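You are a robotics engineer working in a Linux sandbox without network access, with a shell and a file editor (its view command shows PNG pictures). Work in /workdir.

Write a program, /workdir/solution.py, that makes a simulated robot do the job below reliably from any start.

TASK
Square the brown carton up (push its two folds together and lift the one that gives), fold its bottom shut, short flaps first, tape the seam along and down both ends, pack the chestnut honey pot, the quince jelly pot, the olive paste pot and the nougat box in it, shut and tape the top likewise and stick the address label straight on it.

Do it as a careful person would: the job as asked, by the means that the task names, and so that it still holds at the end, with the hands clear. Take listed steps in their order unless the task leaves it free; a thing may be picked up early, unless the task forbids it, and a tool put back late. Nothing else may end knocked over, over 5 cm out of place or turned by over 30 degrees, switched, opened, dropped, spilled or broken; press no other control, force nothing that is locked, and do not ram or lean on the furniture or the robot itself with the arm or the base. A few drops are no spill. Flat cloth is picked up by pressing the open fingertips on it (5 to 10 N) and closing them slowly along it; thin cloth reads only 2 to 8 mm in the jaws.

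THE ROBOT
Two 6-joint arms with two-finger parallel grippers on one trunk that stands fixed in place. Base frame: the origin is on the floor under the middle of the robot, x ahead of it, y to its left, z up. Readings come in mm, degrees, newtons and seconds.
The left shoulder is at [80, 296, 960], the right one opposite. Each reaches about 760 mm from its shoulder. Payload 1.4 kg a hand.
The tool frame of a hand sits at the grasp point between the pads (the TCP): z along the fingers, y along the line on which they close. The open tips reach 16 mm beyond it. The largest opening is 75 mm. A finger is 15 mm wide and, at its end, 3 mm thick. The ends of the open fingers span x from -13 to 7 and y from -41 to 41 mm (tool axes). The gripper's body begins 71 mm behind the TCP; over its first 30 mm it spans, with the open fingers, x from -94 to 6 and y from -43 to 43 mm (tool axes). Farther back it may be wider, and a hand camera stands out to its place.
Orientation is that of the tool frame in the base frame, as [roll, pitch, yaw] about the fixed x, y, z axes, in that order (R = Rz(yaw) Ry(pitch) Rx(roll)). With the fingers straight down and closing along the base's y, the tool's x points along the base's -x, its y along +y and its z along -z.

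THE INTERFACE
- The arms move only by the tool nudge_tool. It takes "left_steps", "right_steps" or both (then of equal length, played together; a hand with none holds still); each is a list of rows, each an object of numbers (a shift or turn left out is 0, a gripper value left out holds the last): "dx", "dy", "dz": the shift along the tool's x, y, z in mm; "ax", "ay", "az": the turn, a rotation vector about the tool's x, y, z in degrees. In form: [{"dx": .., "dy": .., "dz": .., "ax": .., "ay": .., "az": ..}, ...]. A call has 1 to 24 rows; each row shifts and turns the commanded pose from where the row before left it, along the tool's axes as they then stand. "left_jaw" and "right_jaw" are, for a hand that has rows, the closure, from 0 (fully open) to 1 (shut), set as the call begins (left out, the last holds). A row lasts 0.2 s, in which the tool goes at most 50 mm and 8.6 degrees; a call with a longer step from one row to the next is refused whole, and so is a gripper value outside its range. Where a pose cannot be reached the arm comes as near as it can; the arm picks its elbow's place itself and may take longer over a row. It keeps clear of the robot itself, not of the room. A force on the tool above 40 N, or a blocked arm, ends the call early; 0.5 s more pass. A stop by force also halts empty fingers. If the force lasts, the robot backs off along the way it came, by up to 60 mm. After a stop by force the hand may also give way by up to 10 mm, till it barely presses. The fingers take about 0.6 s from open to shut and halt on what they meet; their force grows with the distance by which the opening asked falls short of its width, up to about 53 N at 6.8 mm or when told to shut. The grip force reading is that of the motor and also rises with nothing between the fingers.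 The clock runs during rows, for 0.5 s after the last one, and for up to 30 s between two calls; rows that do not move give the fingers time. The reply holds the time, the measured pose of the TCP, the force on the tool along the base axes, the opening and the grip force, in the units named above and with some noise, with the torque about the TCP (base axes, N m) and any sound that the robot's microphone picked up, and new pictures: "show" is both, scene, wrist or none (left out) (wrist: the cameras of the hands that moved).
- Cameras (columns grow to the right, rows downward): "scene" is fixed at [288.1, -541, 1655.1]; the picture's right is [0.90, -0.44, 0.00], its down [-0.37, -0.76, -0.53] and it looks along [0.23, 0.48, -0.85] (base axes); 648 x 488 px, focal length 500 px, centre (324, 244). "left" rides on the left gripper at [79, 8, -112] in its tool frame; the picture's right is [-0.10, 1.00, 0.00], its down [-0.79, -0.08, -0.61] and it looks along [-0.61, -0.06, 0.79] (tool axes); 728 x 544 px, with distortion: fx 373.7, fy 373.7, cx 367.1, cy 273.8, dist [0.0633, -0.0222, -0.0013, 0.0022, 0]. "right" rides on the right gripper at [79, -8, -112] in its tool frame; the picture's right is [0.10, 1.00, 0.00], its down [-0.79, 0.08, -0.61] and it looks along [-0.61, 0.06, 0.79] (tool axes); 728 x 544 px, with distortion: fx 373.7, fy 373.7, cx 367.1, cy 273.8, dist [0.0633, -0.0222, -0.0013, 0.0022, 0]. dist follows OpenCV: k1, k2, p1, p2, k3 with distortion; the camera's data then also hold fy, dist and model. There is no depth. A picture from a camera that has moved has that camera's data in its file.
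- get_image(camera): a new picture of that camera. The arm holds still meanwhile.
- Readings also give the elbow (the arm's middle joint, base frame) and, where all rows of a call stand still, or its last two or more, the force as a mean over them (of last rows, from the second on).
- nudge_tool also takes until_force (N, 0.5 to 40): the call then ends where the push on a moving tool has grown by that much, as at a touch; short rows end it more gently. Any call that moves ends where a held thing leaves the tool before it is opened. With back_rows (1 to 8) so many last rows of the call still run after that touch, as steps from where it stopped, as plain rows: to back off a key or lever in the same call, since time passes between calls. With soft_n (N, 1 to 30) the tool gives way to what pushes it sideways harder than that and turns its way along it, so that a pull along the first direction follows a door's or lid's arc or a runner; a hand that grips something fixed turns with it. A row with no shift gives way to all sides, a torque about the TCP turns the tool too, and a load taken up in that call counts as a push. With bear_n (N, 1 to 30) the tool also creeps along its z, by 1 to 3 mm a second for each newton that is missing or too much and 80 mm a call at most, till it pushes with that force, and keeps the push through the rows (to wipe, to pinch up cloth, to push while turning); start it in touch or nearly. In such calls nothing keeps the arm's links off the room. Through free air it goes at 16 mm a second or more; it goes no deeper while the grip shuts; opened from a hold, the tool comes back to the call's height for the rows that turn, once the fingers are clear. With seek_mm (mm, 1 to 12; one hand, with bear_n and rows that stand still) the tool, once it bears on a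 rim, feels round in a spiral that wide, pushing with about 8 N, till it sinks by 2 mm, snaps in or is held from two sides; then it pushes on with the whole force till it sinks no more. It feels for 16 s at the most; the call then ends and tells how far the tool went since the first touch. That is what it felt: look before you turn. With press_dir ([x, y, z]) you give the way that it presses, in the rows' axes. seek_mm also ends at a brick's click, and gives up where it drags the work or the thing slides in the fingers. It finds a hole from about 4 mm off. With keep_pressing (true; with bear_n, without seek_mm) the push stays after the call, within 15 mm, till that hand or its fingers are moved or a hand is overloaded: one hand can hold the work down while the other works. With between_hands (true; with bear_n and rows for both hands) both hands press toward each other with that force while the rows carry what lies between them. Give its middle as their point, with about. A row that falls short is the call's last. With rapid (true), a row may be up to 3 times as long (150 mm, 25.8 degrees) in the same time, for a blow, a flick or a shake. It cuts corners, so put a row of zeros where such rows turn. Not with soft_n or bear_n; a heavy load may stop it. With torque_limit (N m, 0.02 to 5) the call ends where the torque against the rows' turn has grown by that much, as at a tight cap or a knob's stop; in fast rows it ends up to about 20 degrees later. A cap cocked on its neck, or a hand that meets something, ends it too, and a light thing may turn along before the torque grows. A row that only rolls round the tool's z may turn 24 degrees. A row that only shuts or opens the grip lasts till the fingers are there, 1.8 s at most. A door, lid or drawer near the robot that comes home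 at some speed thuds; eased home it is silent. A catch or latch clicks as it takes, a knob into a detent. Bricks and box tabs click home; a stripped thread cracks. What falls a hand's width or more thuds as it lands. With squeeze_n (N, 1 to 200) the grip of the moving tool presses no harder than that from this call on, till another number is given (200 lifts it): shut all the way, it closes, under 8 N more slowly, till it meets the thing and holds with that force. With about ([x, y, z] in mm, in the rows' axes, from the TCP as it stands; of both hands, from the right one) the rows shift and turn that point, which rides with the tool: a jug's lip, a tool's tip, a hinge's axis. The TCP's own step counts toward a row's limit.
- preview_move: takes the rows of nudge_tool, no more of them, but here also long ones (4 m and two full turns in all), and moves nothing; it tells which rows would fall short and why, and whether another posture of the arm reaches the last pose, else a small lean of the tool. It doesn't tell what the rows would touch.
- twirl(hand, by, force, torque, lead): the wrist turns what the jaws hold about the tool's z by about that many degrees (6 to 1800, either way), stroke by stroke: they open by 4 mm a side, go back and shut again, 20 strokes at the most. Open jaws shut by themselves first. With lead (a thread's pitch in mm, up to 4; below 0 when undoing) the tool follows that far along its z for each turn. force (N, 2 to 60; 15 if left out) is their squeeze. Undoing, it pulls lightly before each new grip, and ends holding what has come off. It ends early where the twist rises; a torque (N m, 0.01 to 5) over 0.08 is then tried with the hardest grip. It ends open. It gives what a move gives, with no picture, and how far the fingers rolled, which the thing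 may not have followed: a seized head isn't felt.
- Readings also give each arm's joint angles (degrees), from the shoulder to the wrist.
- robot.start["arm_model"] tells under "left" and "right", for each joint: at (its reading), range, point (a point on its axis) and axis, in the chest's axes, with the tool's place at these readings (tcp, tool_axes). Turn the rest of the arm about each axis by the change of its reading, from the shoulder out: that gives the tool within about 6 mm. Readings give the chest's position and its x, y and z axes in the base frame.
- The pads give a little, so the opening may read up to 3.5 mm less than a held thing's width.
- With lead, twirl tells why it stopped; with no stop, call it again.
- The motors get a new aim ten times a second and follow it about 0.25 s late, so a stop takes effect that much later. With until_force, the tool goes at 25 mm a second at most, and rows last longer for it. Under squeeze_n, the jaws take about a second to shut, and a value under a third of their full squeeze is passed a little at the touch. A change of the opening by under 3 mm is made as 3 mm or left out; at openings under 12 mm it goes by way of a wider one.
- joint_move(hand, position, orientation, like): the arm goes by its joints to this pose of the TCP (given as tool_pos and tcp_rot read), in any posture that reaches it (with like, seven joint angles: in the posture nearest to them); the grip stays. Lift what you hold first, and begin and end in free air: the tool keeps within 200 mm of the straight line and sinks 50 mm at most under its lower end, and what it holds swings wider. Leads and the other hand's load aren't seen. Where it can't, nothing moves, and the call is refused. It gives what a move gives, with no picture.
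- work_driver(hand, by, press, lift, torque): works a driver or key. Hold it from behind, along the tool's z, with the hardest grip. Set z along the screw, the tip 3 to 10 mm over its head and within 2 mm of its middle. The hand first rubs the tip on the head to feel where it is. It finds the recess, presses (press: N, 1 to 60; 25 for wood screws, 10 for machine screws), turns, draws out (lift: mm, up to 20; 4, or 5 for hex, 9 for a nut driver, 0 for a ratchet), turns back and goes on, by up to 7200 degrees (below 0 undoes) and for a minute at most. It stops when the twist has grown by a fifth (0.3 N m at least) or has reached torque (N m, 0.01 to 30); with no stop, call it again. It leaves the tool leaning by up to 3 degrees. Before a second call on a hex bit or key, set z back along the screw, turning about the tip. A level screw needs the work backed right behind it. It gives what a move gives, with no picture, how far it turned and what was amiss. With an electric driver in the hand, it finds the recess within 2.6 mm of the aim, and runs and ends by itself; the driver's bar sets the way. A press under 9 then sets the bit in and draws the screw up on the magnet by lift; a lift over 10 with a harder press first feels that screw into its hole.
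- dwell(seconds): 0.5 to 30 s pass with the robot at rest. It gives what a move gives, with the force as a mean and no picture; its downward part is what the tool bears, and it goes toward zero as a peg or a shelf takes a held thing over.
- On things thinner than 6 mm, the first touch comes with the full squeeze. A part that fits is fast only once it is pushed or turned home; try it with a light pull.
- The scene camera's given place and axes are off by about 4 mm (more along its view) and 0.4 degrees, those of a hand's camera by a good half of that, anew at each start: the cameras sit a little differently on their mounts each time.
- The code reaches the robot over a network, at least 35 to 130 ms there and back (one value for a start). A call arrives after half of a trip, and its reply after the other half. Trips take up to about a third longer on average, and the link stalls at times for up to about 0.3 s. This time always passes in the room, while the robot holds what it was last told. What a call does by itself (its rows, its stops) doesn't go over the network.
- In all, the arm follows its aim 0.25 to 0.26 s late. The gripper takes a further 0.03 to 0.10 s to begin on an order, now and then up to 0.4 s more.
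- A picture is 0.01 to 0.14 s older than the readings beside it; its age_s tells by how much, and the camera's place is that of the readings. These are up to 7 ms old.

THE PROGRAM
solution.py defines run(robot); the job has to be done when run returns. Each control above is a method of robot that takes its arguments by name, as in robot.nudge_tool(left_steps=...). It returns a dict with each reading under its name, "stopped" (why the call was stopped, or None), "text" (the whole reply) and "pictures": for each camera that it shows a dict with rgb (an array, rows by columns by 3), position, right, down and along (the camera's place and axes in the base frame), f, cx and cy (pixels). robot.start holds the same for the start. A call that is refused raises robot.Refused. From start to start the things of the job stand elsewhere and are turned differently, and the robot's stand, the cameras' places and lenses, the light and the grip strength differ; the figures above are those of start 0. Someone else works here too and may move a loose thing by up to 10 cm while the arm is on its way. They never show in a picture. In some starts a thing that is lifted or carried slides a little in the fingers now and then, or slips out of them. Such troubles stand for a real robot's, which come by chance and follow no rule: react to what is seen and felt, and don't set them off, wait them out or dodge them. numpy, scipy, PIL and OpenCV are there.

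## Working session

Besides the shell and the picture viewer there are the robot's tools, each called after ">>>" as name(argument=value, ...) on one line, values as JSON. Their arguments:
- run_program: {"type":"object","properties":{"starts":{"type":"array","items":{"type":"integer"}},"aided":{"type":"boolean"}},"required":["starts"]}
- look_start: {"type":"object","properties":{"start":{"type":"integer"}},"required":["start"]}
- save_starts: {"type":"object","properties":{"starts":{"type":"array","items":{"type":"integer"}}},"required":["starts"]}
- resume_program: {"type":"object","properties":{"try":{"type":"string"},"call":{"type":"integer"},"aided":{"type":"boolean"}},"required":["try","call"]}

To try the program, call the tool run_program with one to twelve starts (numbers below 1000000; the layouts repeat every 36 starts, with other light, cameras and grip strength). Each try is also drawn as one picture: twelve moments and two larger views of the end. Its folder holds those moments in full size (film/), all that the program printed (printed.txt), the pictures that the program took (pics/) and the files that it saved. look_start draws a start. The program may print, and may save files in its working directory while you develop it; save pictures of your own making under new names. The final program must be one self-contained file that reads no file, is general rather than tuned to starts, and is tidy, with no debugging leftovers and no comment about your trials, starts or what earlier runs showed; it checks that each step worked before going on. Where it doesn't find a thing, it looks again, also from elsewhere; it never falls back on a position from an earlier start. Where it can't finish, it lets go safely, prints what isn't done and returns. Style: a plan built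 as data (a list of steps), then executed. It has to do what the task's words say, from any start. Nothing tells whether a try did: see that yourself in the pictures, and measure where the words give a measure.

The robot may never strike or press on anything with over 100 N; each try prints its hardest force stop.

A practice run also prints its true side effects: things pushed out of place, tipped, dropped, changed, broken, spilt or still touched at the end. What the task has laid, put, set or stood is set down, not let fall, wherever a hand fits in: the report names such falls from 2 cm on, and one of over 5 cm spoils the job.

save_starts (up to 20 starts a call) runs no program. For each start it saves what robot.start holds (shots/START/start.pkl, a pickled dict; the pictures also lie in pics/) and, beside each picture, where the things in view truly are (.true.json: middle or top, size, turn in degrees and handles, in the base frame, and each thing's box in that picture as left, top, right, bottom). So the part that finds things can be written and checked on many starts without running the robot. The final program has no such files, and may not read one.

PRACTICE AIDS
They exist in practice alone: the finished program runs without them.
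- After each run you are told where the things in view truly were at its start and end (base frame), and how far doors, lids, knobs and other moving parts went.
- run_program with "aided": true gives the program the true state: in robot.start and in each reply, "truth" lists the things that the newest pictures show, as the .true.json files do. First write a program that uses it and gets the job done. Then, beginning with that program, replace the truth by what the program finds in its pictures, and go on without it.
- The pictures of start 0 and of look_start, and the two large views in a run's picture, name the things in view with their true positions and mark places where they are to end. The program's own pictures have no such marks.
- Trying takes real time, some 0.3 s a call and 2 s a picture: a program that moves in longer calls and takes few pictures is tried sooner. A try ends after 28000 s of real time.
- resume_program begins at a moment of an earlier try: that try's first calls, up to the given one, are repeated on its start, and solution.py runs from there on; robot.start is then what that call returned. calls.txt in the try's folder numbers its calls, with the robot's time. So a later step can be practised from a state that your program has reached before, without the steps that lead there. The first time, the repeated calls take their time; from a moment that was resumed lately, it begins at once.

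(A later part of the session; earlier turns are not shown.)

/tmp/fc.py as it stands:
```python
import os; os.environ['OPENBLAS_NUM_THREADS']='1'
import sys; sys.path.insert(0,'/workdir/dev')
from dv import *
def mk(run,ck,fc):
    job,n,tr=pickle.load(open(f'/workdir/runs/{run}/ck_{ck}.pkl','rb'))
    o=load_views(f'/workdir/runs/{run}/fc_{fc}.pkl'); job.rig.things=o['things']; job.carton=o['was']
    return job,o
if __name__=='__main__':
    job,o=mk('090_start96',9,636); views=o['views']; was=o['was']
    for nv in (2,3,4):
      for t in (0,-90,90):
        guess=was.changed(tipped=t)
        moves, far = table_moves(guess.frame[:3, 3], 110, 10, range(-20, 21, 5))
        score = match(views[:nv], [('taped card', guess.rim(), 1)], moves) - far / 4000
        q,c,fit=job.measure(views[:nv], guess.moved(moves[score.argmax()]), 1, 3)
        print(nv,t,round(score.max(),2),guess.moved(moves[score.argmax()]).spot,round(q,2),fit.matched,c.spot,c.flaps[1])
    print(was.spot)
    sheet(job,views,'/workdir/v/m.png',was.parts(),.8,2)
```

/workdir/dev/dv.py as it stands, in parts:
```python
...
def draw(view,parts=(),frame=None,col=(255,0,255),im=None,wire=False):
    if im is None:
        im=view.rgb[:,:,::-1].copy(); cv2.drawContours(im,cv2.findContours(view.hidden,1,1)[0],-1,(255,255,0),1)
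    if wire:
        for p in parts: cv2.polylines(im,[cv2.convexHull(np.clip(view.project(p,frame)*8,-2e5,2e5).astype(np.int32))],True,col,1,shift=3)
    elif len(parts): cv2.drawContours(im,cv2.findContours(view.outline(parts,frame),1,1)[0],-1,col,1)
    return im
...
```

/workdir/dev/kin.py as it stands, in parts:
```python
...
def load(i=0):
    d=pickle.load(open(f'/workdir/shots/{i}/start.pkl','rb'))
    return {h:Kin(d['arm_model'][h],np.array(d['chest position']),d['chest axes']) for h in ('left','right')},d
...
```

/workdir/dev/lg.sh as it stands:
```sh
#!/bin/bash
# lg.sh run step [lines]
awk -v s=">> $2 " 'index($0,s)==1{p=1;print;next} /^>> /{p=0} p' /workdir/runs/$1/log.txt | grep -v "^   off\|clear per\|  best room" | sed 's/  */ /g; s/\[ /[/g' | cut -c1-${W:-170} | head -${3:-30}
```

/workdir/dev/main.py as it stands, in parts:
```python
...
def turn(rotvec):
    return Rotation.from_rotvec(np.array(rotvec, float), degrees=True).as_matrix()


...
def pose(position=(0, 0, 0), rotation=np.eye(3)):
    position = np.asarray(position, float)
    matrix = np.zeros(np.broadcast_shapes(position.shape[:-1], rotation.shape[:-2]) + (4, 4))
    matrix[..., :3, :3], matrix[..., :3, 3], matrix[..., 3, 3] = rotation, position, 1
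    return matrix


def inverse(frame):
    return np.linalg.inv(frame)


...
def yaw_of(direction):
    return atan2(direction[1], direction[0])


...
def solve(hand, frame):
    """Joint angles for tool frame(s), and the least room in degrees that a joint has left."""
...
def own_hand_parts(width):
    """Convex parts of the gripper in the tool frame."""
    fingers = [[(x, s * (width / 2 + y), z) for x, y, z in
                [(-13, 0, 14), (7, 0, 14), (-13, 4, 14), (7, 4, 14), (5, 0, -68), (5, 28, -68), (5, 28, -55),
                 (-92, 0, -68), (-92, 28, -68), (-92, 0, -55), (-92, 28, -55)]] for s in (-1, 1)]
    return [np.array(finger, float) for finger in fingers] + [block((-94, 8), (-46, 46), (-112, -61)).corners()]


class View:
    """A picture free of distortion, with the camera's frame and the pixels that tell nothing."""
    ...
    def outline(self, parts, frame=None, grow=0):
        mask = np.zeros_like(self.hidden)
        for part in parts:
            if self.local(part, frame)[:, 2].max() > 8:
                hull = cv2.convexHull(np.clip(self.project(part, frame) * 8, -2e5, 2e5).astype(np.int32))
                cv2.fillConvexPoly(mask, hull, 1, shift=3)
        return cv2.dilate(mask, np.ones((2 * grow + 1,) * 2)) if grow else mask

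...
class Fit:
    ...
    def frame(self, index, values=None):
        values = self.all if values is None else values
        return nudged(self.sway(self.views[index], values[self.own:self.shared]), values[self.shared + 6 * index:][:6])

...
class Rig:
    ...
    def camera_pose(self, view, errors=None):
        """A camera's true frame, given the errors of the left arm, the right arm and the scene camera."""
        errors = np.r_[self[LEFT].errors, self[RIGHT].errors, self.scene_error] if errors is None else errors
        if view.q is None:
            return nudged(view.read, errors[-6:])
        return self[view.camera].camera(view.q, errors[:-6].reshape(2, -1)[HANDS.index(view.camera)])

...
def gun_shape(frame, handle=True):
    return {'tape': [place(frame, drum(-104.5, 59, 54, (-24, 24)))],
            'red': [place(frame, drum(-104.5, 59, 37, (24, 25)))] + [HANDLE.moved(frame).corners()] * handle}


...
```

View /workdir/runs/106_start227/film.png

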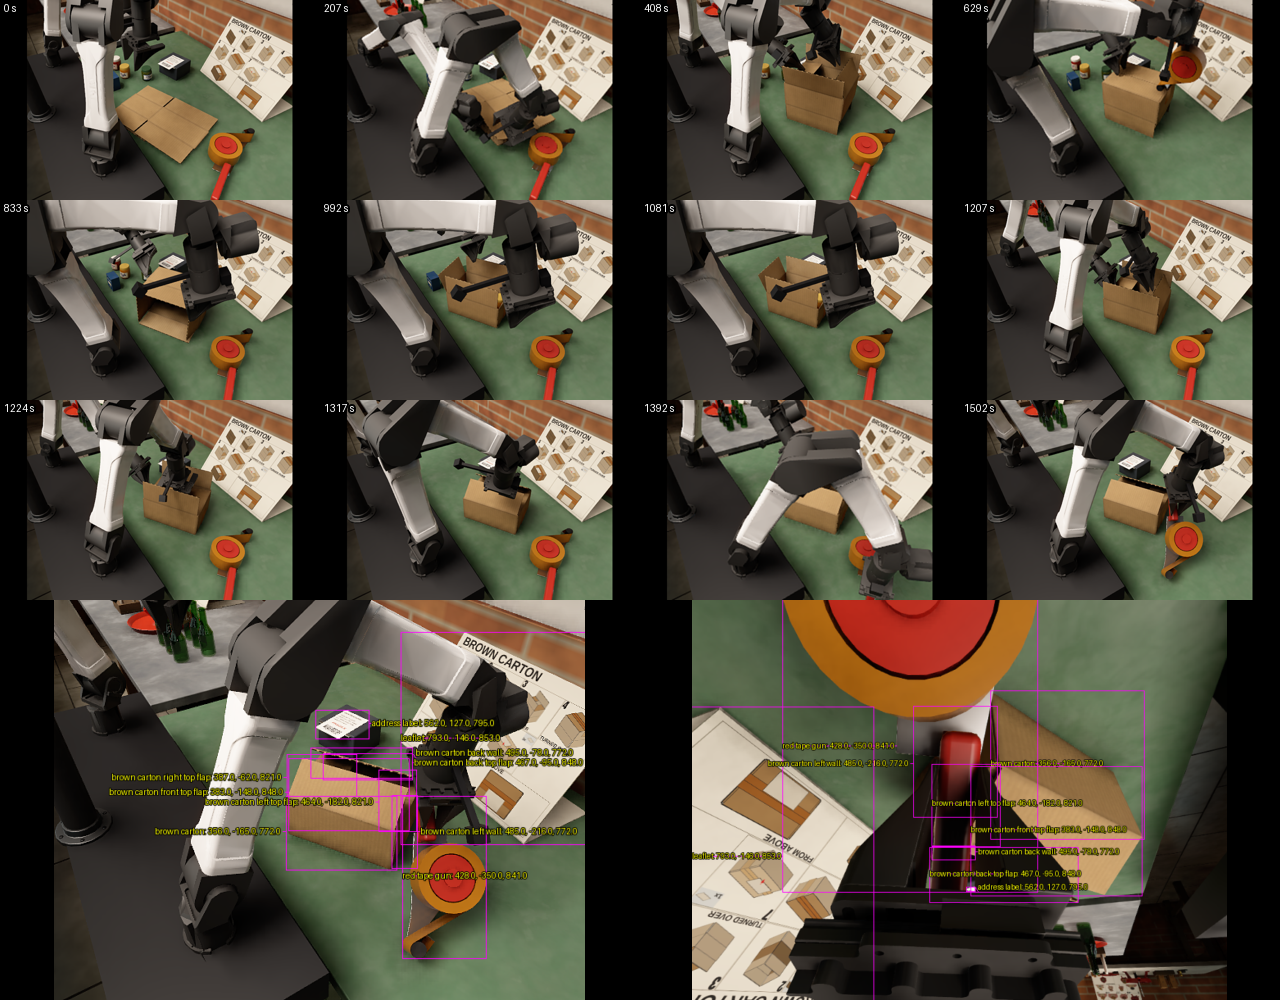

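```bash
cd /workdir; ls runs/106_start227/pics | grep png | tail -32 | tr '\n' ' '; echo; sed -n 745,790p runs/106_start227/calls.txt | cut -c1-170; cat /tmp/m.py; sed -n 1,62p src/d_things.py
```

```text
706_scene.png 718_scene.png 719_scene.png 721_left.png 737_scene.png 739_left.png 740_scene.png 741_scene.png 765_scene.png 767_right.png 768_scene.png 769_scene.png 771_right.png 778_right.png 787_right.png 828_scene.png 830_left.png 832_right.png 834_left.png 836_right.png 838_left.png 840_right.png 842_left.png 844_right.png 847_scene.png 849_right.png 851_right.png 853_right.png 855_right.png 856_scene.png 857_left.png 858_right.png 
745 1344.0 s nudge_tool
746 1349.5 s nudge_tool
747 1352.2 s nudge_tool
748 1352.2 s get_image
749 1353.5 s nudge_tool
750 1357.1 s nudge_tool
751 1358.3 s nudge_tool
752 1359.5 s nudge_tool
753 1360.7 s nudge_tool
754 1361.9 s nudge_tool
755 1363.1 s nudge_tool
756 1364.3 s nudge_tool
757 1365.5 s nudge_tool
758 1366.7 s nudge_tool
759 1368.1 s nudge_tool
760 1369.3 s nudge_tool
761 1371.3 s nudge_tool
762 1372.5 s nudge_tool
763 1373.7 s nudge_tool
764 1374.9 s nudge_tool
765 1377.3 s nudge_tool
766 1379.9 s nudge_tool
767 1381.1 s nudge_tool
768 1383.7 s nudge_tool
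769 1389.1 s nudge_tool
770 1391.7 s nudge_tool
771 1393.3 s nudge_tool
772 1394.7 s nudge_tool
773 1396.0 s nudge_tool
774 1396.8 s joint_move
775 1397.6 s joint_move
776 1403.0 s nudge_tool
777 1404.6 s nudge_tool
778 1408.7 s nudge_tool
779 1414.1 s nudge_tool
780 1415.9 s nudge_tool
781 1417.5 s nudge_tool
782 1418.9 s nudge_tool
783 1420.1 s nudge_tool
784 1420.9 s joint_move
785 1421.7 s joint_move
786 1427.2 s nudge_tool
787 1428.2 s nudge_tool
788 1428.2 s get_image
789 1432.5 s nudge_tool
790 1432.6 s get_image
import sys,cv2,numpy as np,glob
# m.py out run:pic[:x0,y0,x1,y1] ...
ims=[]
for a in sys.argv[1:]:
    r,p,*c=a.split(':'); im=cv2.imread(glob.glob(f'/workdir/runs/{r}/pics/{p}*.png')[0] if '/' not in p else f'/workdir/runs/{r}/{p}')
    if c: x0,y0,x1,y1=map(int,c[0].split(',')); im=im[y0:y1,x0:x1]
    ims.append(cv2.resize(im,(560,420),interpolation=cv2.INTER_CUBIC))
n=2 if len(ims) in(2,4) else min(3,len(ims)); ims+=[ims[0]*0]*(-len(ims)%n)
cv2.imwrite('/workdir/v/m.png',np.vstack([np.hstack(ims[i:i+n]) for i in range(0,len(ims),n)]))


# ---------------------------------------------------------------- the tape gun

# Own axes: from the roller's middle, x from the handle to the roller, z up as it lies on the table.
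ROLLER, GUN_HEIGHT = 12.0, 29.0
GUN_MIDDLE = pose((-141, 50, 0))
GUN_OUTLINE = np.vstack([drum(-104.5, 59, 54, [0], 12), drum(0, 0, ROLLER, [0], 6), [(-294, 32, 0)]])
HANDLE = block((-294, -166), (22, 42), (-16, 16))


def gun_shape(frame, handle=True):
    return {'tape': [place(frame, drum(-104.5, 59, 54, (-24, 24)))],
            'red': [place(frame, drum(-104.5, 59, 37, (24, 25)))] + [HANDLE.moved(frame).corners()] * handle}


def gun_boxes(frame):
    roll = [Box(frame @ flat_pose(-104.5, 59, yaw, 0), (104, 60, 58)) for yaw in (0, 60, 120)]
    return roll + [HANDLE.moved(frame), block((-100, 12), (-12, 28), (-29, 25), frame),
                   block((-177, -100), (5, 45), (-29, -25), frame)]


def gun_balls(frame):
    balls = ([(x, y, z, 28) for x, y, z in drum(-104.5, 59, 28, [0], 6)] + [(x, 32, 0, 17) for x in range(-280, -160, 28)]
             + [(x, y, z, 14) for x, y in ((0, 0), (-22, 14), (-50, 12)) for z in (-14, 14)])
    return np.c_[place(frame, np.array(balls)[:, :3]), np.array(balls)[:, 3]]


def gun_grasp(lean, roll=180.0, along=-190.0):
    """The tool frame on the handle, in the gun's axes."""
    return pose(np.multiply.outer(along, X) + 32 * Y, spin(1, -lean) @ DOWN @ spin(2, roll))


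GUN_HOLD = gun_grasp(15)
GUN_IN_HAND = inverse(GUN_HOLD)


def gun_at(point, way, lean):
    """The gun with its roller at a point, set to roll along a level way, its handle leaning ahead from upright."""
    return pose(point, axes(np.cross(Z, way), -Z) @ spin(2, lean))


def spot_gun(views):
    """The frame of the gun that lies on the table; None if it does not show."""
    hub = pose((-104.5, 59, 0))
    frames = table_moves(vec(450, -300, TABLE), 450, 8)[0] @ flat_pose(450, -300, 0, TABLE + GUN_HEIGHT)
    score = match(views, [('red', drum(0, 0, 25, [25], 8), 0.5), ('tape', drum(0, 0, 46, [24], 12), 0.5)], frames)
    frames = frames[score.argmax()] @ pose(rotation=spin(2, np.arange(0.0, 360, 3))) @ inverse(hub)
    turned_score = match(views, [('red', [(x, 32, 16) for x in range(-285, -170, 12)], 1)], frames)
    if min(score.max(), turned_score.max()) < 0.55:
        return None
    guess = frames[turned_score.argmax()]
    fit = Fit(lambda v: gun_shape(flat_pose(*v, guess[2, 3])), [*guess[:2, 3], yaw_of(guess[:3, 0])], (12, 12, 4), views, 16)
    return flat_pose(*fit.values, guess[2, 3]) if fit.quality > 0.4 else None


# ---------------------------------------------------------------- the goods

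HONEY, QUINCE, OLIVE, NOUGAT = GOODS = ('chestnut honey pot', 'quince jelly pot', 'olive paste pot', 'nougat box')
TINTS = {HONEY: ('yellow', 'tape'), QUINCE: ('white', 'red'), OLIVE: ('table', 'olive'), NOUGAT: ('blue', 'blue')}
SLOTS = {HONEY: (-79, 16), QUINCE: (-32, -16), OLIVE: (15, 16), NOUGAT: (76, -21)}
```

```bash
cd /workdir; r=106_start227; python /tmp/m.py $r:778 $r:787 $r:832 $r:828; W=220 dev/lg.sh $r 10 50; grep -h "in hand" runs/106_*/log.txt
```

```text
>> 10 turn it upright 1012s
right [17.4 20.1 38.4] [421.6 -280. 853.1] [63. 73.3 -25.6] [5.5 40.1 -91.5]
left [30.8 15.5 6.2] [297.2 -56. 857. ] [73.4 -41.6 -53.6] [-4.4 -89.1 -45.2]
 STOP#422 stopped in row 13 (right hand): the force on the tool passed its limit at 45 N (the readings are from after th
RETRY stopped in row 13 (right hand): the force on the tool passed its limit at 45 N (the readings are from after the stop); the commanded pose is now the measured one
 found (0.92, 90) (0.6, 0) (0.6, 0) (0.59, 0) (0.92, 90) (0.92, 90) (0.92, 90)
 #436 v3 fit [407.7 -108.6 -155.5] o90 B[90 90 90 90] T[1 11 -1 1] q0.92/137
right [13.5 17. 37.3] [393.8 -252.8 853.9] [68. 66.3 -31.4] [2. 39.2 -92. ]
left [23. 15.2 5.3] [292.6 -18.3 855.3] [77.8 -47.4 -41.2] [9.7 -82.8 -55.2]
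 found (0.96, 0) (0.12, 90)
 #458 v2 fit [422.2 -122.6 -149.3] o90 B[90 90 90 90] T[0 12 0 1] q0.96/86
right [13.3 19.1 36. ] [452.5 -252.3 814.1] [33.5 85.4 -39.8] [-23. 52. -82.2]
left [15.3 11.5 30.2] [327.5 -32.5 819.2] [60. -24.3 -76.2] [-18.9 -72.7 -66.1]
 found (0.94, -90) (0.19, 0)
 #480 v2 fit [380.2 -58.2 -148.8] o90 B[90 90 90 90] T[0 11 -1 1] q0.94/124
 [end] #481 bB90 fB90 lB90 rB90 C[314,-98,772] y121 t90 bT-0 fT1 lT12 rT1
== 10 call 481 t873.5
   in hand [-0.4 -0.7  0.6  0.   0.  -0. ] 0.6
   in hand [-0.4 -0.1  0.1 -0.  -0.3 -0.4] 0.62
   in hand [ 1.4 -0.8 -0.2  0.   0.  -0. ] 0.57
   in hand [-1.2 -0.   0.2 -0.  -1.3 -0.4] 0.53
   in hand [ 0.3 -1.1  0.4 -0.1  0.  -0. ] 0.71
   in hand [-0.6  0.   0.2 -0.  -2.   0.1] 0.68
   in hand [-1.9 -0.5 -0.2 -0.   0.   0. ] 0.66
   in hand [-0.7 -0.   0.2 -0.1 -0.1 -0.3] 0.67
   in hand [-1.3 -0.2  1.4 -0.   0.  -0. ] 0.64
   in hand [-0.4 -0.   0.1 -0.  -1.2 -0.1] 0.55
   in hand [-1.3 -0.3  1.6 -0.   0.  -0. ] 0.64
   in hand [-0.5 -0.   0.1  0.1 -0.3 -0.3] 0.6
   in hand [-0.9  0.1  0.4 -0.   0.   0. ] 0.6
   in hand [-0.1 -0.   0.2 -0.  -0.3 -0.1] 0.63
   in hand [-0.1  0.3  0.9 -0.   0.   0. ] 0.59
   in hand [-0.6 -0.1  0.2  0.  -0.7 -0.3] 0.67
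   in hand [0.4 0.  0.9 0.  0.  0. ] 0.52
   in hand [-0.8 -0.1  0.1 -0.  -1.7 -0.5] 0.48
   in hand [ 2.1 -0.6 -0.8  0.   0.   0. ] 0.52
   in hand [-0.1 -0.   0.1  0.1 -1.1 -0.1] 0.59
   in hand [-3.   0.   0.3 -0.   0.  -0. ] 0.68
   in hand [-0.6 -0.1  0.1 -0.1 -0.2 -0.6] 0.66
   in hand [-0.3  0.4 -0.2 -0.   0.  -0. ] 0.65
   in hand [ -0.3  -0.   -0.   -0.1 -11.2  -0.2] 0.28
```

View /workdir/v/m.png

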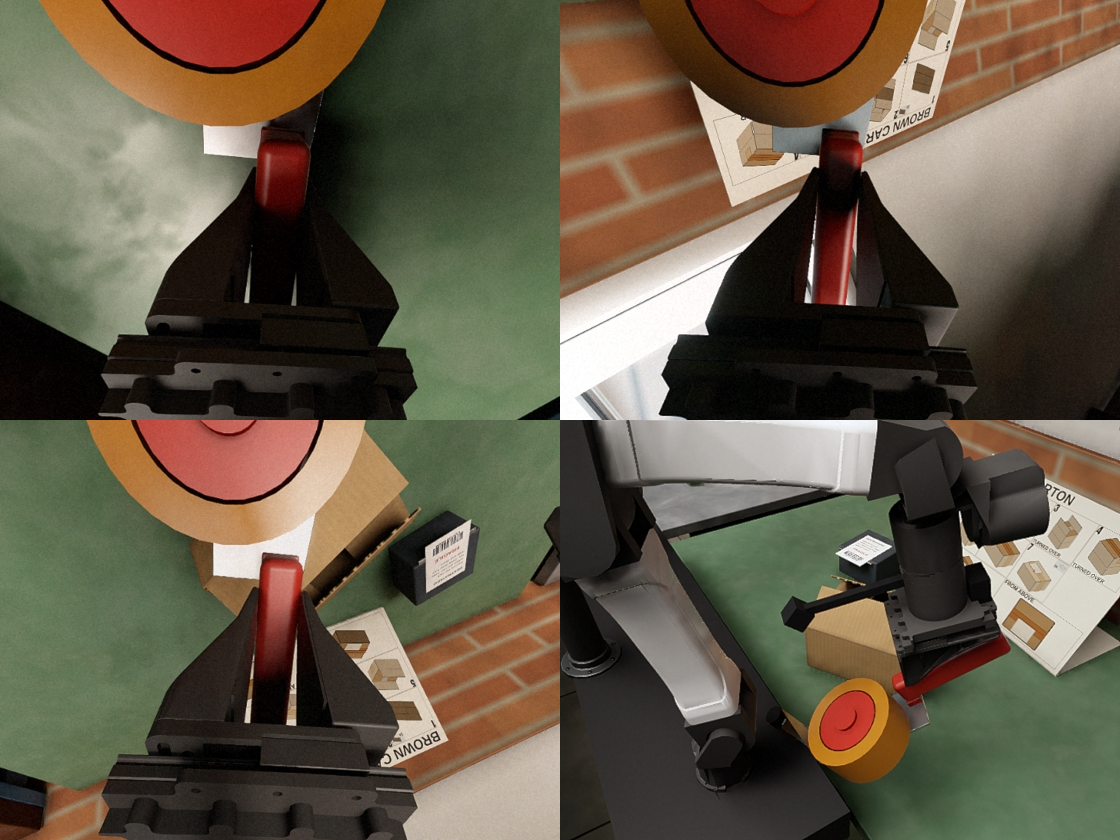

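```bash
cd /workdir; cat > /tmp/t14.py <<'F'
exec(open('/tmp/fc.py').read().split("if __name__")[0])
import glob,json
R='106_start227'
job,n,tr=pickle.load(open(f'/workdir/runs/{R}/ck_20.pkl','rb')); arm=job.rig[RIGHT]
def get(run,n):
    pic=json.load(open(f'/workdir/runs/{run}/pics/{n}_right.json')); pic['rgb']=cv2.imread(f'/workdir/runs/{run}/pics/{n}_right.png')[:,:,::-1]
    v=View(RIGHT,pic,job.rig.casts[RIGHT]); v.q=solve(RIGHT, v.read @ inverse(arm.given_mount))[0]; v.frame=job.rig.camera_pose(v); tool=v.frame@inverse(arm.mount)
    v.hidden|=v.outline(own_hand_parts(21.8), arm.mount, grow=8); return v,tool
def fit(v,tool,guess,spread,p=0):
    f=Fit(lambda off: gun_shape(tool @ pose(off[:3], turn(off[3:])) @ guess, handle=False), vec(0,0,0,0,p,0), spread,[v], 48, sway=lambda *_: v.frame)
    return f,pose(f.values[:3], turn(f.values[3:])) @ guess
v,tool=get(R,778); f,taken=fit(v,tool,GUN_IN_HAND,(3,3,3,.3,.3,.3)); print('taken',f.values,f.quality)
ims=[cv2.resize(draw(v,sum(gun_shape(tool@taken,handle=True).values(),[]),f.frame(0),wire=True),(546,408))]
for n in (787,832,858):
    v,tool=get(R,n); best=None
    for sp in ((.8,.3,.5,.5,8,.5),(4,.3,4,.5,8,.5)):
      for p in (0,-10,-20,-30):
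        t=time.time(); f,G=fit(v,tool,taken,sp,p); print(n,sp[0],p,f.values,round(f.quality,2),f.matched,'roller',G[:3,3]-taken[:3,3],round(time.time()-t,2))
        if best is None or f.quality>best[0].quality: best=f,G
    f,G=best
    ims.append(cv2.resize(draw(v,sum(gun_shape(tool@G,handle=True).values(),[]),f.frame(0),wire=True),(546,408)))
    W=tool@G@GUN_MIDDLE; print('  mid',W[:3,3],'yaw',yaw_of(W[:3,0]),'tilt',np.degrees(np.arccos(W[2,2])))
cv2.imwrite('/workdir/v/m.png',np.vstack([np.hstack(ims[:2]),np.hstack(ims[2:4])]))
F
python /tmp/t14.py
```

```text
taken [-0.6  0.6 -0.1 -0.   0.  -0. ] 0.6493506493506493
787 0.8 0 [ -0.1   0.    0.   -0.1 -10.6   0. ] 0.26 19 roller [-12.3   0.3  32.8] 0.04
787 0.8 -10 [ -0.1   0.    0.   -0.1 -10.7   0. ] 0.26 19 roller [-12.4   0.3  33. ] 0.04
787 0.8 -20 [ -0.1   0.    0.   -0.1 -10.8   0. ] 0.26 19 roller [-12.6   0.3  33.4] 0.04
787 0.8 -30 [ -0.    0.    0.   -0.1 -11.    0.1] 0.27 19 roller [-12.8   0.3  34.1] 0.04
787 4 0 [ -9.7   0.    5.3  -0.1 -15.7  -0. ] 0.43 32 roller [-29.7  -0.   52.8] 0.04
787 4 -10 [ -9.3   0.    3.1  -0.  -17.4  -0. ] 0.43 33 roller [-32.4  -0.1  55.6] 0.04
787 4 -20 [ -9.2  -0.    2.3   0.  -18.4  -0. ] 0.45 33 roller [-34.   -0.1  57.5] 0.04
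787 4 -30 [ -8.8  -0.   -0.5   0.  -22.3  -0.1] 0.38 28 roller [-40.9  -0.4  65.2] 0.04
  mid [ 568.9 -342.2  899.1] yaw 83.22093456922397 tilt 104.7433356559463
832 0.8 0 [-0.2  0.1 -0.   0.   6.7  0.3] 0.08 7 roller [  4.1   0.9 -21.6] 0.04
832 0.8 -10 [ -0.   0.   0.  -0. -11.   0.] 0.03 2 roller [-12.8   0.   34.1] 0.03
832 0.8 -20 [ -0.1   0.   -0.   -0.  -22.3  -0. ] 0.06 4 roller [-32.3  -0.1  65.7] 0.04
832 0.8 -30 [ -0.2  -0.   -0.    0.  -23.5  -0.2] 0.06 4 roller [-34.8  -0.6  68.9] 0.04
832 4 0 [ -9.3   0.    5.4  -0.1 -19.4   0.1] 0.41 29 roller [-35.9   0.4  63.2] 0.04
832 4 -10 [ -9.    0.    3.9  -0.1 -21.2   0. ] 0.39 28 roller [-39.2   0.3  66.8] 0.04
832 4 -20 [ -8.6   0.    2.2  -0.1 -23.    0. ] 0.39 28 roller [-42.4   0.2  69.8] 0.04
832 4 -30 [ -8.2   0.    0.4  -0.  -25.3   0. ] 0.36 27 roller [-46.6   0.1  73.9] 0.04
  mid [ 279.  -211.2  966.4] yaw 145.84363938733273 tilt 45.04357037680463
858 0.8 0 [  0.2  -0.    0.    0.1 -11.4  -0.1] 0.37 26 roller [-13.   -0.4  35.1] 0.04
858 0.8 -10 [  0.2  -0.    0.    0.1 -11.4  -0.1] 0.37 26 roller [-13.1  -0.4  35.4] 0.04
858 0.8 -20 [  0.2  -0.    0.    0.1 -11.6  -0.1] 0.37 26 roller [-13.3  -0.3  35.8] 0.04
858 0.8 -30 [  0.4  -0.    0.    0.2 -12.9  -0.1] 0.21 15 roller [-15.1  -0.5  39.8] 0.03
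858 4 0 [  0.7  -0.   -0.3   0.1 -11.4  -0.1] 0.35 25 roller [-12.6  -0.4  34.9] 0.04
858 4 -10 [  0.8  -0.   -0.5   0.1 -11.5  -0.1] 0.37 26 roller [-12.6  -0.4  35.1] 0.04
858 4 -20 [  1.7  -0.   -1.4   0.2 -13.1  -0.1] 0.29 20 roller [-14.1  -0.6  38.9] 0.04
858 4 -30 [ -8.2   0.    2.7  -0.1 -27.7   0. ] 0.49 35 roller [-51.9   0.3  82.1] 0.04
  mid [ 424.7 -351.3  851. ] yaw -121.28964738594934 tilt 58.59495883521238
```

View /workdir/v/m.png

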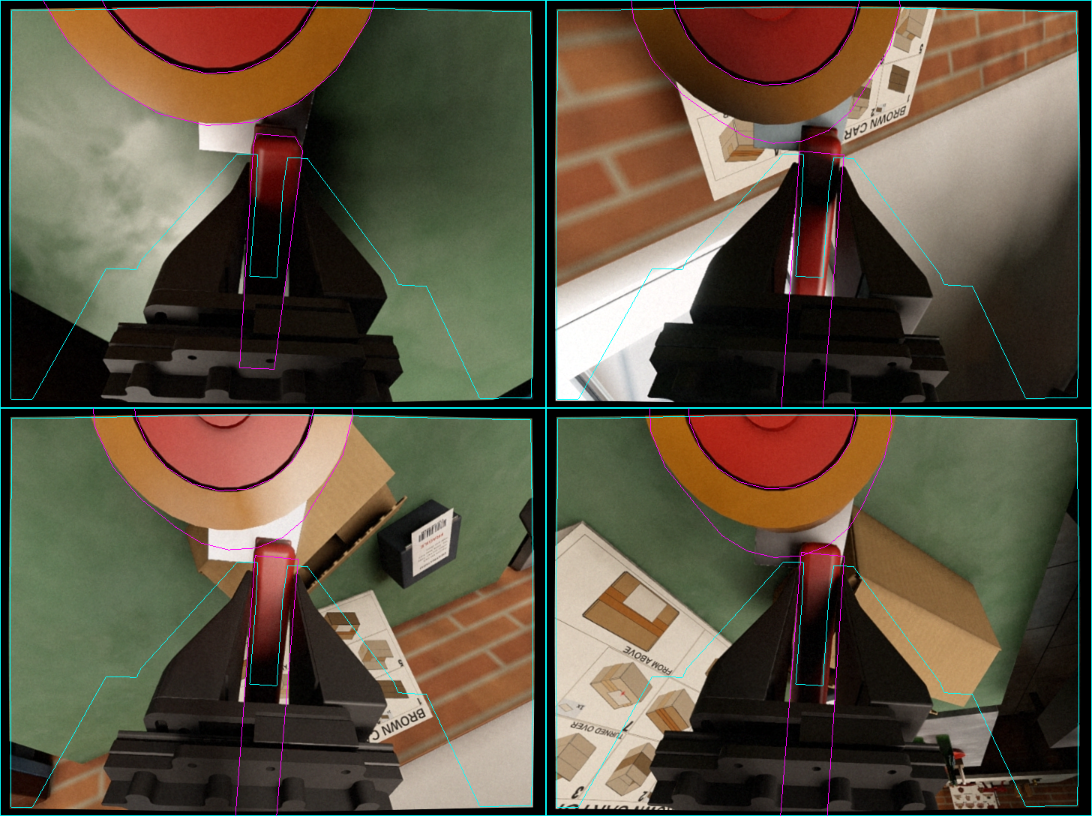

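```bash
cd /workdir; python - <<'F'
s=open('/tmp/t14.py').read()
s=s.replace("def fit(v,tool,guess,spread,p=0):","def fit(v,tool,guess,spread,p=(0,0)):").replace("vec(0,0,0,0,p,0)","vec(0,0,p[1],0,p[0],0)")
s=s.replace("for sp in ((.8,.3,.5,.5,8,.5),(4,.3,4,.5,8,.5)):","for sp in ((8,.3,10,.5,8,.5),(8,1,10,3,8,3)):").replace("for p in (0,-10,-20,-30):","for p in ((0,0),(-10,0),(0,15),(-10,15)):")
open('/tmp/t14.py','w').write(s)
F
python /tmp/t14.py
```

```text
taken [-0.6  0.6 -0.1 -0.   0.  -0. ] 0.6493506493506493
787 8 (0, 0) [-10.5  -0.   28.6   0.1   2.5  -0.2] 0.68 50 roller [-8.5 -0.7 20.8] 0.04
787 8 (-10, 0) [-11.1  -0.   20.6   0.1  -4.1  -0.1] 0.59 44 roller [-14.9  -0.6  33.5] 0.03
787 8 (0, 15) [-9.8 -0.  33.2  0.1  6.1 -0.2] 0.72 53 roller [-5.5 -0.8 13.4] 0.03
787 8 (-10, 15) [-10.6  -0.   28.4   0.1   2.1  -0.2] 0.66 49 roller [-8.8 -0.8 21.6] 0.03
787 8 (0, 0) [-10.6   0.   28.5   1.1   1.7  -0.4] 0.66 49 roller [-8.9 -2.1 23.5] 0.03
787 8 (-10, 0) [-11.2  -0.   20.1   0.6  -5.   -0.3] 0.59 44 roller [-15.9  -1.6  36.1] 0.03
787 8 (0, 15) [-9.2 -0.  36.6  1.8  8.2 -0.4] 0.8 59 roller [-3.8 -2.4 10.9] 0.03
787 8 (-10, 15) [-10.3   0.   31.4   1.7   3.7  -0.4] 0.76 56 roller [-7.3 -2.5 20.4] 0.03
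  mid [ 575.7 -334.   888.6] yaw 149.07022255091982 tilt 79.41976146203676
832 8 (0, 0) [-11.    0.   17.   -0.1  -9.9   0.1] 0.46 33 roller [-22.2   0.4  47.7] 0.04
832 8 (-10, 0) [-10.7   0.   12.9  -0.1 -13.4   0.1] 0.44 32 roller [-27.    0.4  53.8] 0.04
832 8 (0, 15) [-11.1   0.   23.2  -0.1  -5.    0.1] 0.51 36 roller [-16.2   0.4  39. ] 0.04
832 8 (-10, 15) [-11.1   0.   17.9  -0.1  -9.4   0.1] 0.46 33 roller [-21.6   0.3  47.1] 0.04
832 8 (0, 0) [-10.7   0.1  15.9  -1.5  -9.4   0.1] 0.46 33 roller [-21.2   2.1  44.4] 0.04
832 8 (-10, 0) [-10.5   0.1  12.3  -1.  -13.1   0.1] 0.45 32 roller [-26.4   1.6  51.8] 0.03
832 8 (0, 15) [-10.8   0.1  21.7  -1.5  -4.8   0.1] 0.5 36 roller [-15.6   2.   36. ] 0.03
832 8 (-10, 15) [-10.9   0.1  17.1  -0.8  -9.3   0.2] 0.48 34 roller [-21.3   1.5  45.5] 0.03
  mid [ 277.  -207.8  959.5] yaw 153.06083856721787 tilt 33.42402681327225
858 8 (0, 0) [-12.1   0.   27.5   0.1  -6.3   0. ] 0.93 64 roller [-18.6   0.   47.3] 0.04
858 8 (-10, 0) [-12.1   0.   27.1   0.1  -6.6   0. ] 0.91 63 roller [-19.   0.  48.] 0.03
858 8 (0, 15) [-12.1   0.   28.2   0.1  -5.9   0. ] 0.93 64 roller [-18.1  -0.   46.7] 0.04
858 8 (-10, 15) [-12.1   0.   27.6   0.1  -6.4   0. ] 0.93 64 roller [-18.7  -0.   47.7] 0.04
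858 8 (0, 0) [-12.2  -0.   28.1   1.   -6.3   0.2] 0.97 67 roller [-18.8  -0.5  48.3] 0.03
858 8 (-10, 0) [-12.2  -0.   27.9   1.   -6.5   0.2] 0.94 65 roller [-19.   -0.5  48.8] 0.03
858 8 (0, 15) [-12.2   0.   28.7   1.2  -6.    0.1] 0.96 66 roller [-18.4  -0.8  48.1] 0.03
858 8 (-10, 15) [-12.2  -0.   28.5   1.2  -6.2   0.2] 0.99 68 roller [-18.8  -0.8  48.7] 0.03
  mid [ 423.4 -353.5  839.8] yaw -119.16307448157355 tilt 37.09345232659641
```

View /workdir/v/m.png

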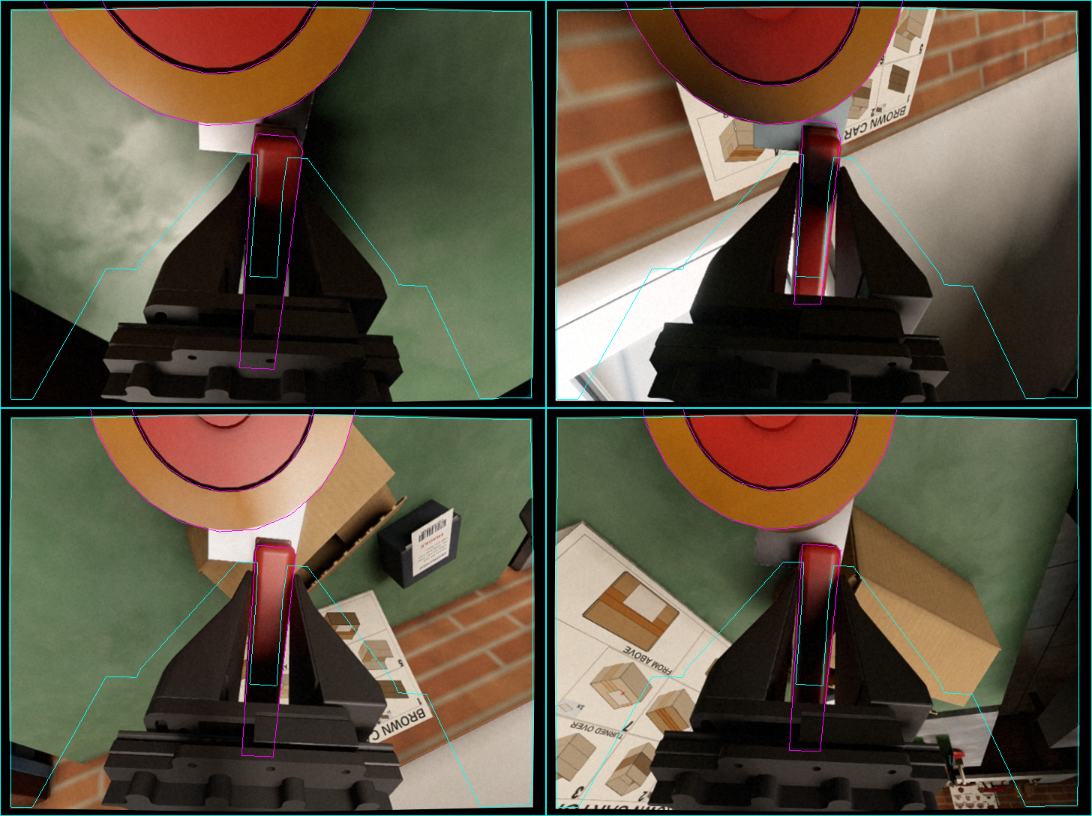

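```bash
cd /workdir; sed -n 166,272p src/g_flaps.py; grep "== 9 call" runs/106_start227/log.txt; sed -n 414,426p runs/106_start227/calls.txt; W=200 dev/lg.sh 106_start221 10 40
```

```text
    def lean_long_flap(self, end, wall):
        """The left hand takes a long flap by its corner, bends it as far as there is room and keeps hold."""
        def bend(angle):
            states = self.folding(end, {wall: angle}) + [self.carton.folded(end, {wall: 0.6 * angle})]
            self.bend(states, end, {LEFT: wall}, SEAM)
        first_possible(bend, (70, 63, 57, 52, 47))

    def crease(self, end):
        """Presses both long flaps right down, so that they spring back less; an upright one waits for the other."""
        rig, (far, near) = self.rig, self.sides()[2:]
        states = self.folding(end, {far: 89} | ({near: 89} if self.carton.flaps[end, near] > 18 else {}), {near: 89})
        top = pose(self.carton.frame[:3, 3] + HINGE[FRONT] * Z, axes(Z, SEAM))
        rig.grip(LEFT, 0)
        with rig.keeping_free([block((-300, -30), (-200, 200), (100, 400), top)]):
            left = self.pick(LEFT, states, self.pushes(states, end, far, (65, 60), (0, 15), SEAM), skip=['other'])
        right = self.pick(RIGHT, states, self.pushes(states, end, near, (65, 60), (-15, 0), SEAM),
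                          other=rig[LEFT].reach(left)[0])
        self.follow({LEFT: left, RIGHT: right}, {LEFT: 0, RIGHT: 0}, self.carton.folded(end, {far: 48, near: 48}))
        rig.robot.dwell(seconds=8)
        rig.move({LEFT: left[-2::-1], RIGHT: right[-2::-1]}, step=14)
        rig.park(LEFT)
        self.find_carton([RIGHT], shear=1, flaps=4, reach=30)

    # ---- turning over

    def clasps(self, path, wall, spot, count=3000):
        """Ways for shut fingertips to press on a wall and go with the carton, beginning and ending clear; and their cost.

        The spot is given in the carton's axes, from the wall's middle. The hand may tip less than the carton,
        which then swings on the fingertips by its own weight.
        """
        random, frames = self.rig.random, np.array([state.boxes()[wall].frame for state in path])
        own_axes = frames[0, :3, :3].T @ path[0].frame[:3, :3]
        around, slant, lag = random.uniform((0, 25, 0), (360, 72, 0.7), (count, 1, 3)).T[..., None].swapaxes(1, 2)
        rotation = axes((X * cos(around) + Z * sin(around)) * sin(slant) + Y * cos(slant), random.normal(0, 1, (count, 1, 3)))
        rotation = spin(1, own_axes[1, 0] * lag[..., 0] * [path[0].tipped - state.tipped for state in path]) @ rotation
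        grips = touching(own_axes @ spot - CARD / 2 * Y, -Y, rotation)
        grips[:, [0, -1]] = shifted(grips[:, [0, -1]], -22 * Y)
        return frames @ grips, (0.3 * np.abs(slant - 45) + 60 * lag).ravel()

    def tip_over(self, goal, spot, lift=14.0, run_in=0.0):
        """Takes the carton between both hands' fingertips and sets it down as the goal shows it.

        It may run in low over the table at the end: if it hangs askew, its edge then drags and rights it.
        """
        rig, start = self.rig, self.carton
        short = goal.moved(pose(run_in * goal.ahead))
        change = np.r_[short.spot[:2] - start.spot[:2], wrap(goal.spot[2] - start.spot[2])]
        path = [start.changed(spot=start.spot + change * k, tipped=start.tipped + k * (goal.tipped - start.tipped))
                for k in np.linspace(0, 1, 7)]
        heights = np.array([place(state.frame, spot)[2] for state in path])
        lifts = lift + np.maximum.accumulate(heights) - heights
        low = [short.changed(lift=29), goal.changed(lift=25)] * bool(run_in)
        path = [start] * 2 + [state.changed(lift=height) for state, height in zip(path, lifts)] + low + [goal] * 2
        walls = dict(zip(HANDS, self.sides()))
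        right = self.pick(RIGHT, path, self.clasps(path, walls[RIGHT], spot), skip=['other'])
        left = self.pick(LEFT, path, self.clasps(path, walls[LEFT], spot), other=rig.joints(RIGHT, right))
        ways = {LEFT: left, RIGHT: right}
        for hand, way in ways.items():
            rig.travel(hand, way[0], jaws={hand: 0}, margin=15)
            rig.guide(hand, TIP)
        for k, force in [(0, 0), (1, 0), (1, 3), *((k, 12) for k in range(1, len(path) - 1)), (-2, 0), (-1, 0)]:
            off = rig.glide({hand: way[k] for hand, way in ways.items()},
                            {hand: -force * path[k].outward(wall) for hand, wall in walls.items()})
            HOOK(self, k, off)
        self.keep(goal)
        rig.park(RIGHT)
        self.find_carton([RIGHT], shear=1, flaps=3, others=[goal.changed(tipped=start.tipped)] * bool(lift))

    def bring_to(self, middle, within=45.0):
        """Slides the carton to a place, with its seam the usual way, unless it stands so."""
        goal = self.carton.placed(middle, self.sides()[2], FAR)
        if norm(goal.rim() - self.carton.rim()).max() > within:
            self.tip_over(goal, (0, 0, 0), 0)

    def turn_upright(self):
        """Tips the carton by quarter turns, each time holding it where it comes to hang as it is to stand."""
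        self.make_room()
        for _ in range(4):
            if self.carton.tipped == 90:
                self.tip_over(self.carton.changed(tipped=0).placed(self.bench, self.sides()[0], SEAM), (0, 60, 2))
            elif self.carton.tipped == 0:
                upright = self.carton.changed(tipped=-90).placed(self.packing, self.sides()[0], SEAM)
                first_possible(lambda run_in: self.tip_over(upright, (0, 5, 30), 10, run_in), (50, 25, 0))
        if self.carton.tipped != -90:
            raise Trouble('the carton does not come upright')

    def swing_short_flaps(self, angle, rest, middle):
        """Both hands bend the short top flaps to an angle, from which they spring back, and draw the carton to a place."""
        left, right = self.sides()[:2]
        states = self.folding(TOP, {left: angle, right: angle}) + [self.carton.folded(TOP, {left: rest, right: rest})]
        self.bend(states + [states[-1].placed(middle, left, SEAM)] * 2, TOP, {LEFT: left, RIGHT: right})
        for hand in HANDS:
            self.let_go(hand)
        self.rig.park(LEFT)
        self.find_carton([RIGHT], shear=0.3, flaps=5)

    def raise_short_flaps(self):
        for name in GOODS:
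            self.rig.things.pop(name, None)
        self.spread_long_flaps(TOP, 1.3)
        first_possible(lambda angle: self.swing_short_flaps(angle, KEPT * angle - 12, self.bench), (18, 10, 3))

    def open_out(self):
        self.swing_short_flaps(-52, -28, self.packing)
        self.rig.park(RIGHT)
== 9 call 408 t742.1
414 755.5 s nudge_tool
415 756.7 s nudge_tool
416 759.0 s nudge_tool
417 760.8 s nudge_tool
418 762.5 s nudge_tool
419 764.1 s nudge_tool
420 765.9 s nudge_tool
421 767.6 s nudge_tool
422 771.5 s nudge_tool
423 772.3 s joint_move
424 773.1 s joint_move
425 774.7 s nudge_tool
426 775.9 s nudge_tool
>> 10 turn it upright 1026s
right [14.3 22.3 45.7] [414.6 -284. 854. ] [44.9 83.5 -31.8] [3.4 62.2 -78.2]
left [23.2 22.1 8.7] [294.8 -53.7 854.7] [64.5 -66.8 -37.1] [16.3 -95.7 -24. ]
 found (0.53, 0) (0.31, 90)
 found (0.5, 0) (0.24, 90)
 found (0.46, 0) (0.24, 90)
 found (0.43, 0) (0.33, 90)
 #448 v5 fit [420.3 -120.5 -148. ] o90 B[90 90 90 90] T[0 -1 0 -1] q0.43/142
RETRY the carton is not to be seen as it should be
 found (0.9, 0) (0.9, 0) (0.9, 0) (0.89, 0) (0.74, 90) (0.74, 90) (0.74, 90)
 #456 v3 fit [410.9 -163.1 -153.5] o90 B[90 90 90 90] T[-3 -1 0 0] q0.90/131
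right [14.8 21.2 29.6] [430.8 -296.2 812.3] [52.3 80.7 -27.3] [-23.9 42.7 -87.2]
left [17.2 16.7 11.2] [321.8 -62.1 816.3] [63.8 -53. -55.8] [-6.4 -93.6 -34.5]
 found (0.98, -90) (0.4, 0)
 #480 v2 fit [381.5 -53.9 -150.1] o90 B[90 90 90 90] T[0 -1 1 1] q0.98/85
 [end] #481 bB90 fB90 rB90 C[309,-98,772] y120 t90 bT1 fT1 lT-1 rT1
== 10 call 481 t894.7
```

```bash
cd /workdir; sed -n 186,258p src/f_square.py; W=200 dev/lg.sh 106_start218 5 50 | grep -v "^ off"; W=200 dev/lg.sh 106_start218 2 30
```

```text
        for target in pin[::-1]:
            rig.glide({LEFT: target})
        rig.park(LEFT)
        self.find_carton([RIGHT], 14, (3, 3, 8, 3), others=self.passing[:4:3])
        if self.carton.opened < 35:
            self.keep(self.carton.folded(BOTTOM, {BACK: RAISED * (self.carton.opened > 8)}))
            raise Trouble('the carton has stayed flat')

    def upending(self, carton, skip=()):
        """How the right hand stands the tube on its top flaps by the raised flap, and bends that straight again.

        Also tells how the tube then stands.
        """
        def tried(angle):
            goal = Carton((0, 0, yaw_of(-FAR) + angle), carton.opened + 14, 90, carton.flaps)
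            goal = goal.moved(pose(np.r_[self.bench - goal.frame[:2, 3], 0]))
            states = [carton, carton, carton.changed(lift=60), goal.changed(lift=40),
                      *self.folding(BOTTOM, {BACK: 12}, {BACK: -8}, start=goal)[1:]]
            return self.pick(RIGHT, states, self.pinches(states, BOTTOM, BACK), 16, skip), states[-1]
        return first_possible(tried, (6, 15, -5))

    def stand_on_head(self):
        rig, carton = self.rig, self.carton
        if carton.tipped:
            return
        raised = carton.folded(BOTTOM, {BACK: min(carton.flaps[BOTTOM, BACK], RAISED + 2)})
        way, standing = self.upending(raised)
        self.pinch(RIGHT, shifted(way[:2], carton.on_flap(BOTTOM, BACK, 60)[0] - raised.on_flap(BOTTOM, BACK, 60)[0]))
        rig.move({RIGHT: way[2]}, step=10)
        rig[RIGHT].carry('carton', carton.balls(way[1]))
        rig.travel(RIGHT, way[3], step=22, twist=6, margin=15)
        rig.move({RIGHT: way[4]}, step=6)
        rig[RIGHT].carry()
        self.keep(standing)
        rig.move({RIGHT: way[5:]}, step=7, twist=3.5)
        self.let_go(RIGHT, 30)
        self.find_carton([RIGHT], shear=8, flaps=(3, 3, 8, 3))

    def push_past_square(self, angle, share):
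        """The right hand holds its end of the standing tube; the left one pushes the opposite fold on toward it.

        The end walls turn by a share of the angle's change, the long walls by the rest.
        """
        rig, carton, (left, right, _, near) = self.rig, self.carton, self.sides()

        def at(opened, middle):
            sheared = carton.changed(opened=opened).folded(BOTTOM, {right: 0})
            return sheared.placed(middle, left, spin(2, share * (opened - 90)) @ SEAM)
        moves, far = table_moves(np.r_[self.bench, 0], 110, 10)
        tight = self.room_around(at(angle, self.bench).rim() + moves[:, None, :3, 3], (25, 25, 30, 25))
        middle = self.bench + moves[np.argmin(far + 5 * tight), :2, 3]
        stages = np.linspace(np.r_[carton.opened, carton.frame[:2, 3]], np.r_[angle, middle], 6)[1:]
        states = [carton] * 2 + [at(stage[0], stage[1:]) for stage in stages] + [at(88, self.bench)]
        holding = self.pick(RIGHT, states, self.pinches(states, BOTTOM, right), 16, ['other'])
        pushing = self.pick(LEFT, states, self.clasps(states, near, (-85, 0, 25)), other=rig.joints(RIGHT, holding))
        self.pinch(RIGHT, holding)
        rig.travel(LEFT, pushing[0], jaws={LEFT: 0}, margin=15)
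        rig.move({LEFT: pushing[1:-1], RIGHT: holding[1:-1]}, step=7, twist=3.5, hold=20)
        HOOK(self, 'past')
        rig.move({LEFT: pushing[-1], RIGHT: holding[-1]}, step=7, twist=3.5)
        self.keep(states[-1])
        self.let_go(RIGHT, 30)
        self.find_carton([RIGHT], shear=8, flaps=4)
        rig.park(LEFT)

    def set_square(self):
        for angle in (138, 150, 155):
            if self.carton.opened < 78:
                self.bring_to(self.bench, 130)
                first_possible(lambda how: self.push_past_square(*how),
                               [(angle - less, share) for less in (0, 15) for share in (0.4, 0.6, 0.2)])
        if abs(self.carton.opened - 90) > 16:
            raise Trouble('the tube does not stay square')
>> 5 push it on till it stays square 459s
right [14.1 9.2 18.6] [434. -226. 959.5] [21.4 8.4 -97.3] [19.6 11.9 -97.3]
left [14. 10.4 36.2] [273.8 -86.7 836.4] [66.1 25.5 -70.6] [68. 19.7 -70.6]
 grasp [-0.8 -1. -0.8 -0.3 0.1 0.3] 2.8
 #241 left hand out of reach, approached as far as the arm can: row 24 (row 24: the arm would meet the other arm; short by 12.0 mm and 0.0 degrees)
 #244 left hand out of reach, approached as far as the arm can: row 2 (row 2: the arm would meet the other arm; short by 22.0 mm and 1.0 degrees)
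RETRY an arm has fallen short
 found (0.93, 90) (0.93, 90) (0.49, 90) (0.54, 90) (0.93, 90)
 #256 v3 fit [431.7 -139.5 -141.9] o71 B[1 1 -7 0] T[1 0 1 0] q0.93/195
right [15. 9.2 18.6] [430.2 -224.4 959.5] [22.5 5.9 -97.3] [19.8 12. -97.3]
left [22.7 13. 10.9] [272.7 -86.2 838.3] [51.1 15.3 -84.6] [52.2 10.9 -84.6]
 grasp [-1.3 1.8 0.5 0.4 -0.1 -0.4] 2.8
 [past] #269 bB-8 lB0 rB-1 C[474,-63,853] y97 t91 lw133 bT-0 fT1 rT0
 found (0.95, 90) (0.92, 90) (0.91, 90)
 #275 v2 fit [418.5 -126. -148.7] o90 B[0 0 -8 -1] T[1 0 0 0] q0.95/88
 [end] #277 bB-8 fB-0 lB-0 rB-1 C[489,-80,851] y122 t90 lw90 bT-0 lT0
== 5 call 277 t500.9
>> 2 lay the carton out 113s
right [10. 9.2 32.2] [381.7 -151.1 889.6] [90. 16.8 -40.2] [41.1 -33.2 -84.9]
slide [441.5 -232.5 -0.5] [479.2 -188.6 -23.7] 112
chestnut honey pot [23.6 18.6 1.9] -10.0 0 1
gone 3
 grasp [-0.3 -0.8 0.4 -0.3 0.1 -0.5] 0.0
RETRY the chestnut honey pot is not in the fingers
right [9.7 9.2 33. ] [377.2 -165. 889.6] [90.7 9.3 -41.2] [39.2 -30.4 -86.8]
slide [441.5 -232.5 -0.5] [470.6 -211.5 -26. ] 79
chestnut honey pot [17.5 16.9 1.6] -4.0 0 1
gone 56
chestnut honey pot [33.9 17.5 5.7] -16.0 0 1
gone 3
 grasp [-0.7 0.8 -0.9 0.3 0.1 0.5] 51.3
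off [-1.3 0.7 -1.1 0.1 0.3 -0.3] [-4.2 -0.2 10.3]
aside chestnut honey pot [386.6 264.1]
quince jelly pot [17.1 23.2 6.8] 10.0 0 1
gone 2
 grasp [1.1 1.4 -0.7 0.3 -0.3 -0.1] 51.3
off [0. 0.9 -0.5 0.3 0.4 0.4] [-0.7 0.9 2.7]
aside quince jelly pot [483.4 280. ]
nougat box [17.6 9.9 40.6] -31.0 10 1
gone 5
 grasp [1.9 -0.4 0.2 -0.2 -0.2 -0.1] 38.9
off [-0.3 -0.4 -0. -0.2 0. -0.3] [-3.2 0.4 1.2]
aside nougat box [577.4 256. ]
left [13.6 23.1 19.8] [412.8 -179.1 746.7] [11.9 -29.3 -94.9] [11.9 -29.3 -94.9]
right [32. 17.9 0. ] [453.2 -479.9 747. ] [-0. -0. -100.] [-0. -0. -100.]
right [11.3 9.2 28.7] [385.6 -154.7 889.6] [91.4 10.2 -39.3] [42.8 -35.8 -83. ]
slide [475.3 -207.9 -30. ] [475.3 -207.9 -30. ] 54
```

```bash
cd /workdir; r=106_start221; ls runs/$r/pics | grep png | awk -F_ '$1>455 && $1<500' | tr '\n' ' '; ls runs/106_start227/pics | grep png | awk -F_ '$1>425 && $1<475' | tr '\n' ' '
```

```text
458_right.png 460_scene.png 478_scene.png 480_right.png 482_right.png 484_right.png 486_right.png 490_scene.png 492_left.png 494_right.png 436_scene.png 438_right.png 440_left.png 443_right.png 445_scene.png 470_scene.png 472_left.png 474_right.png 
```

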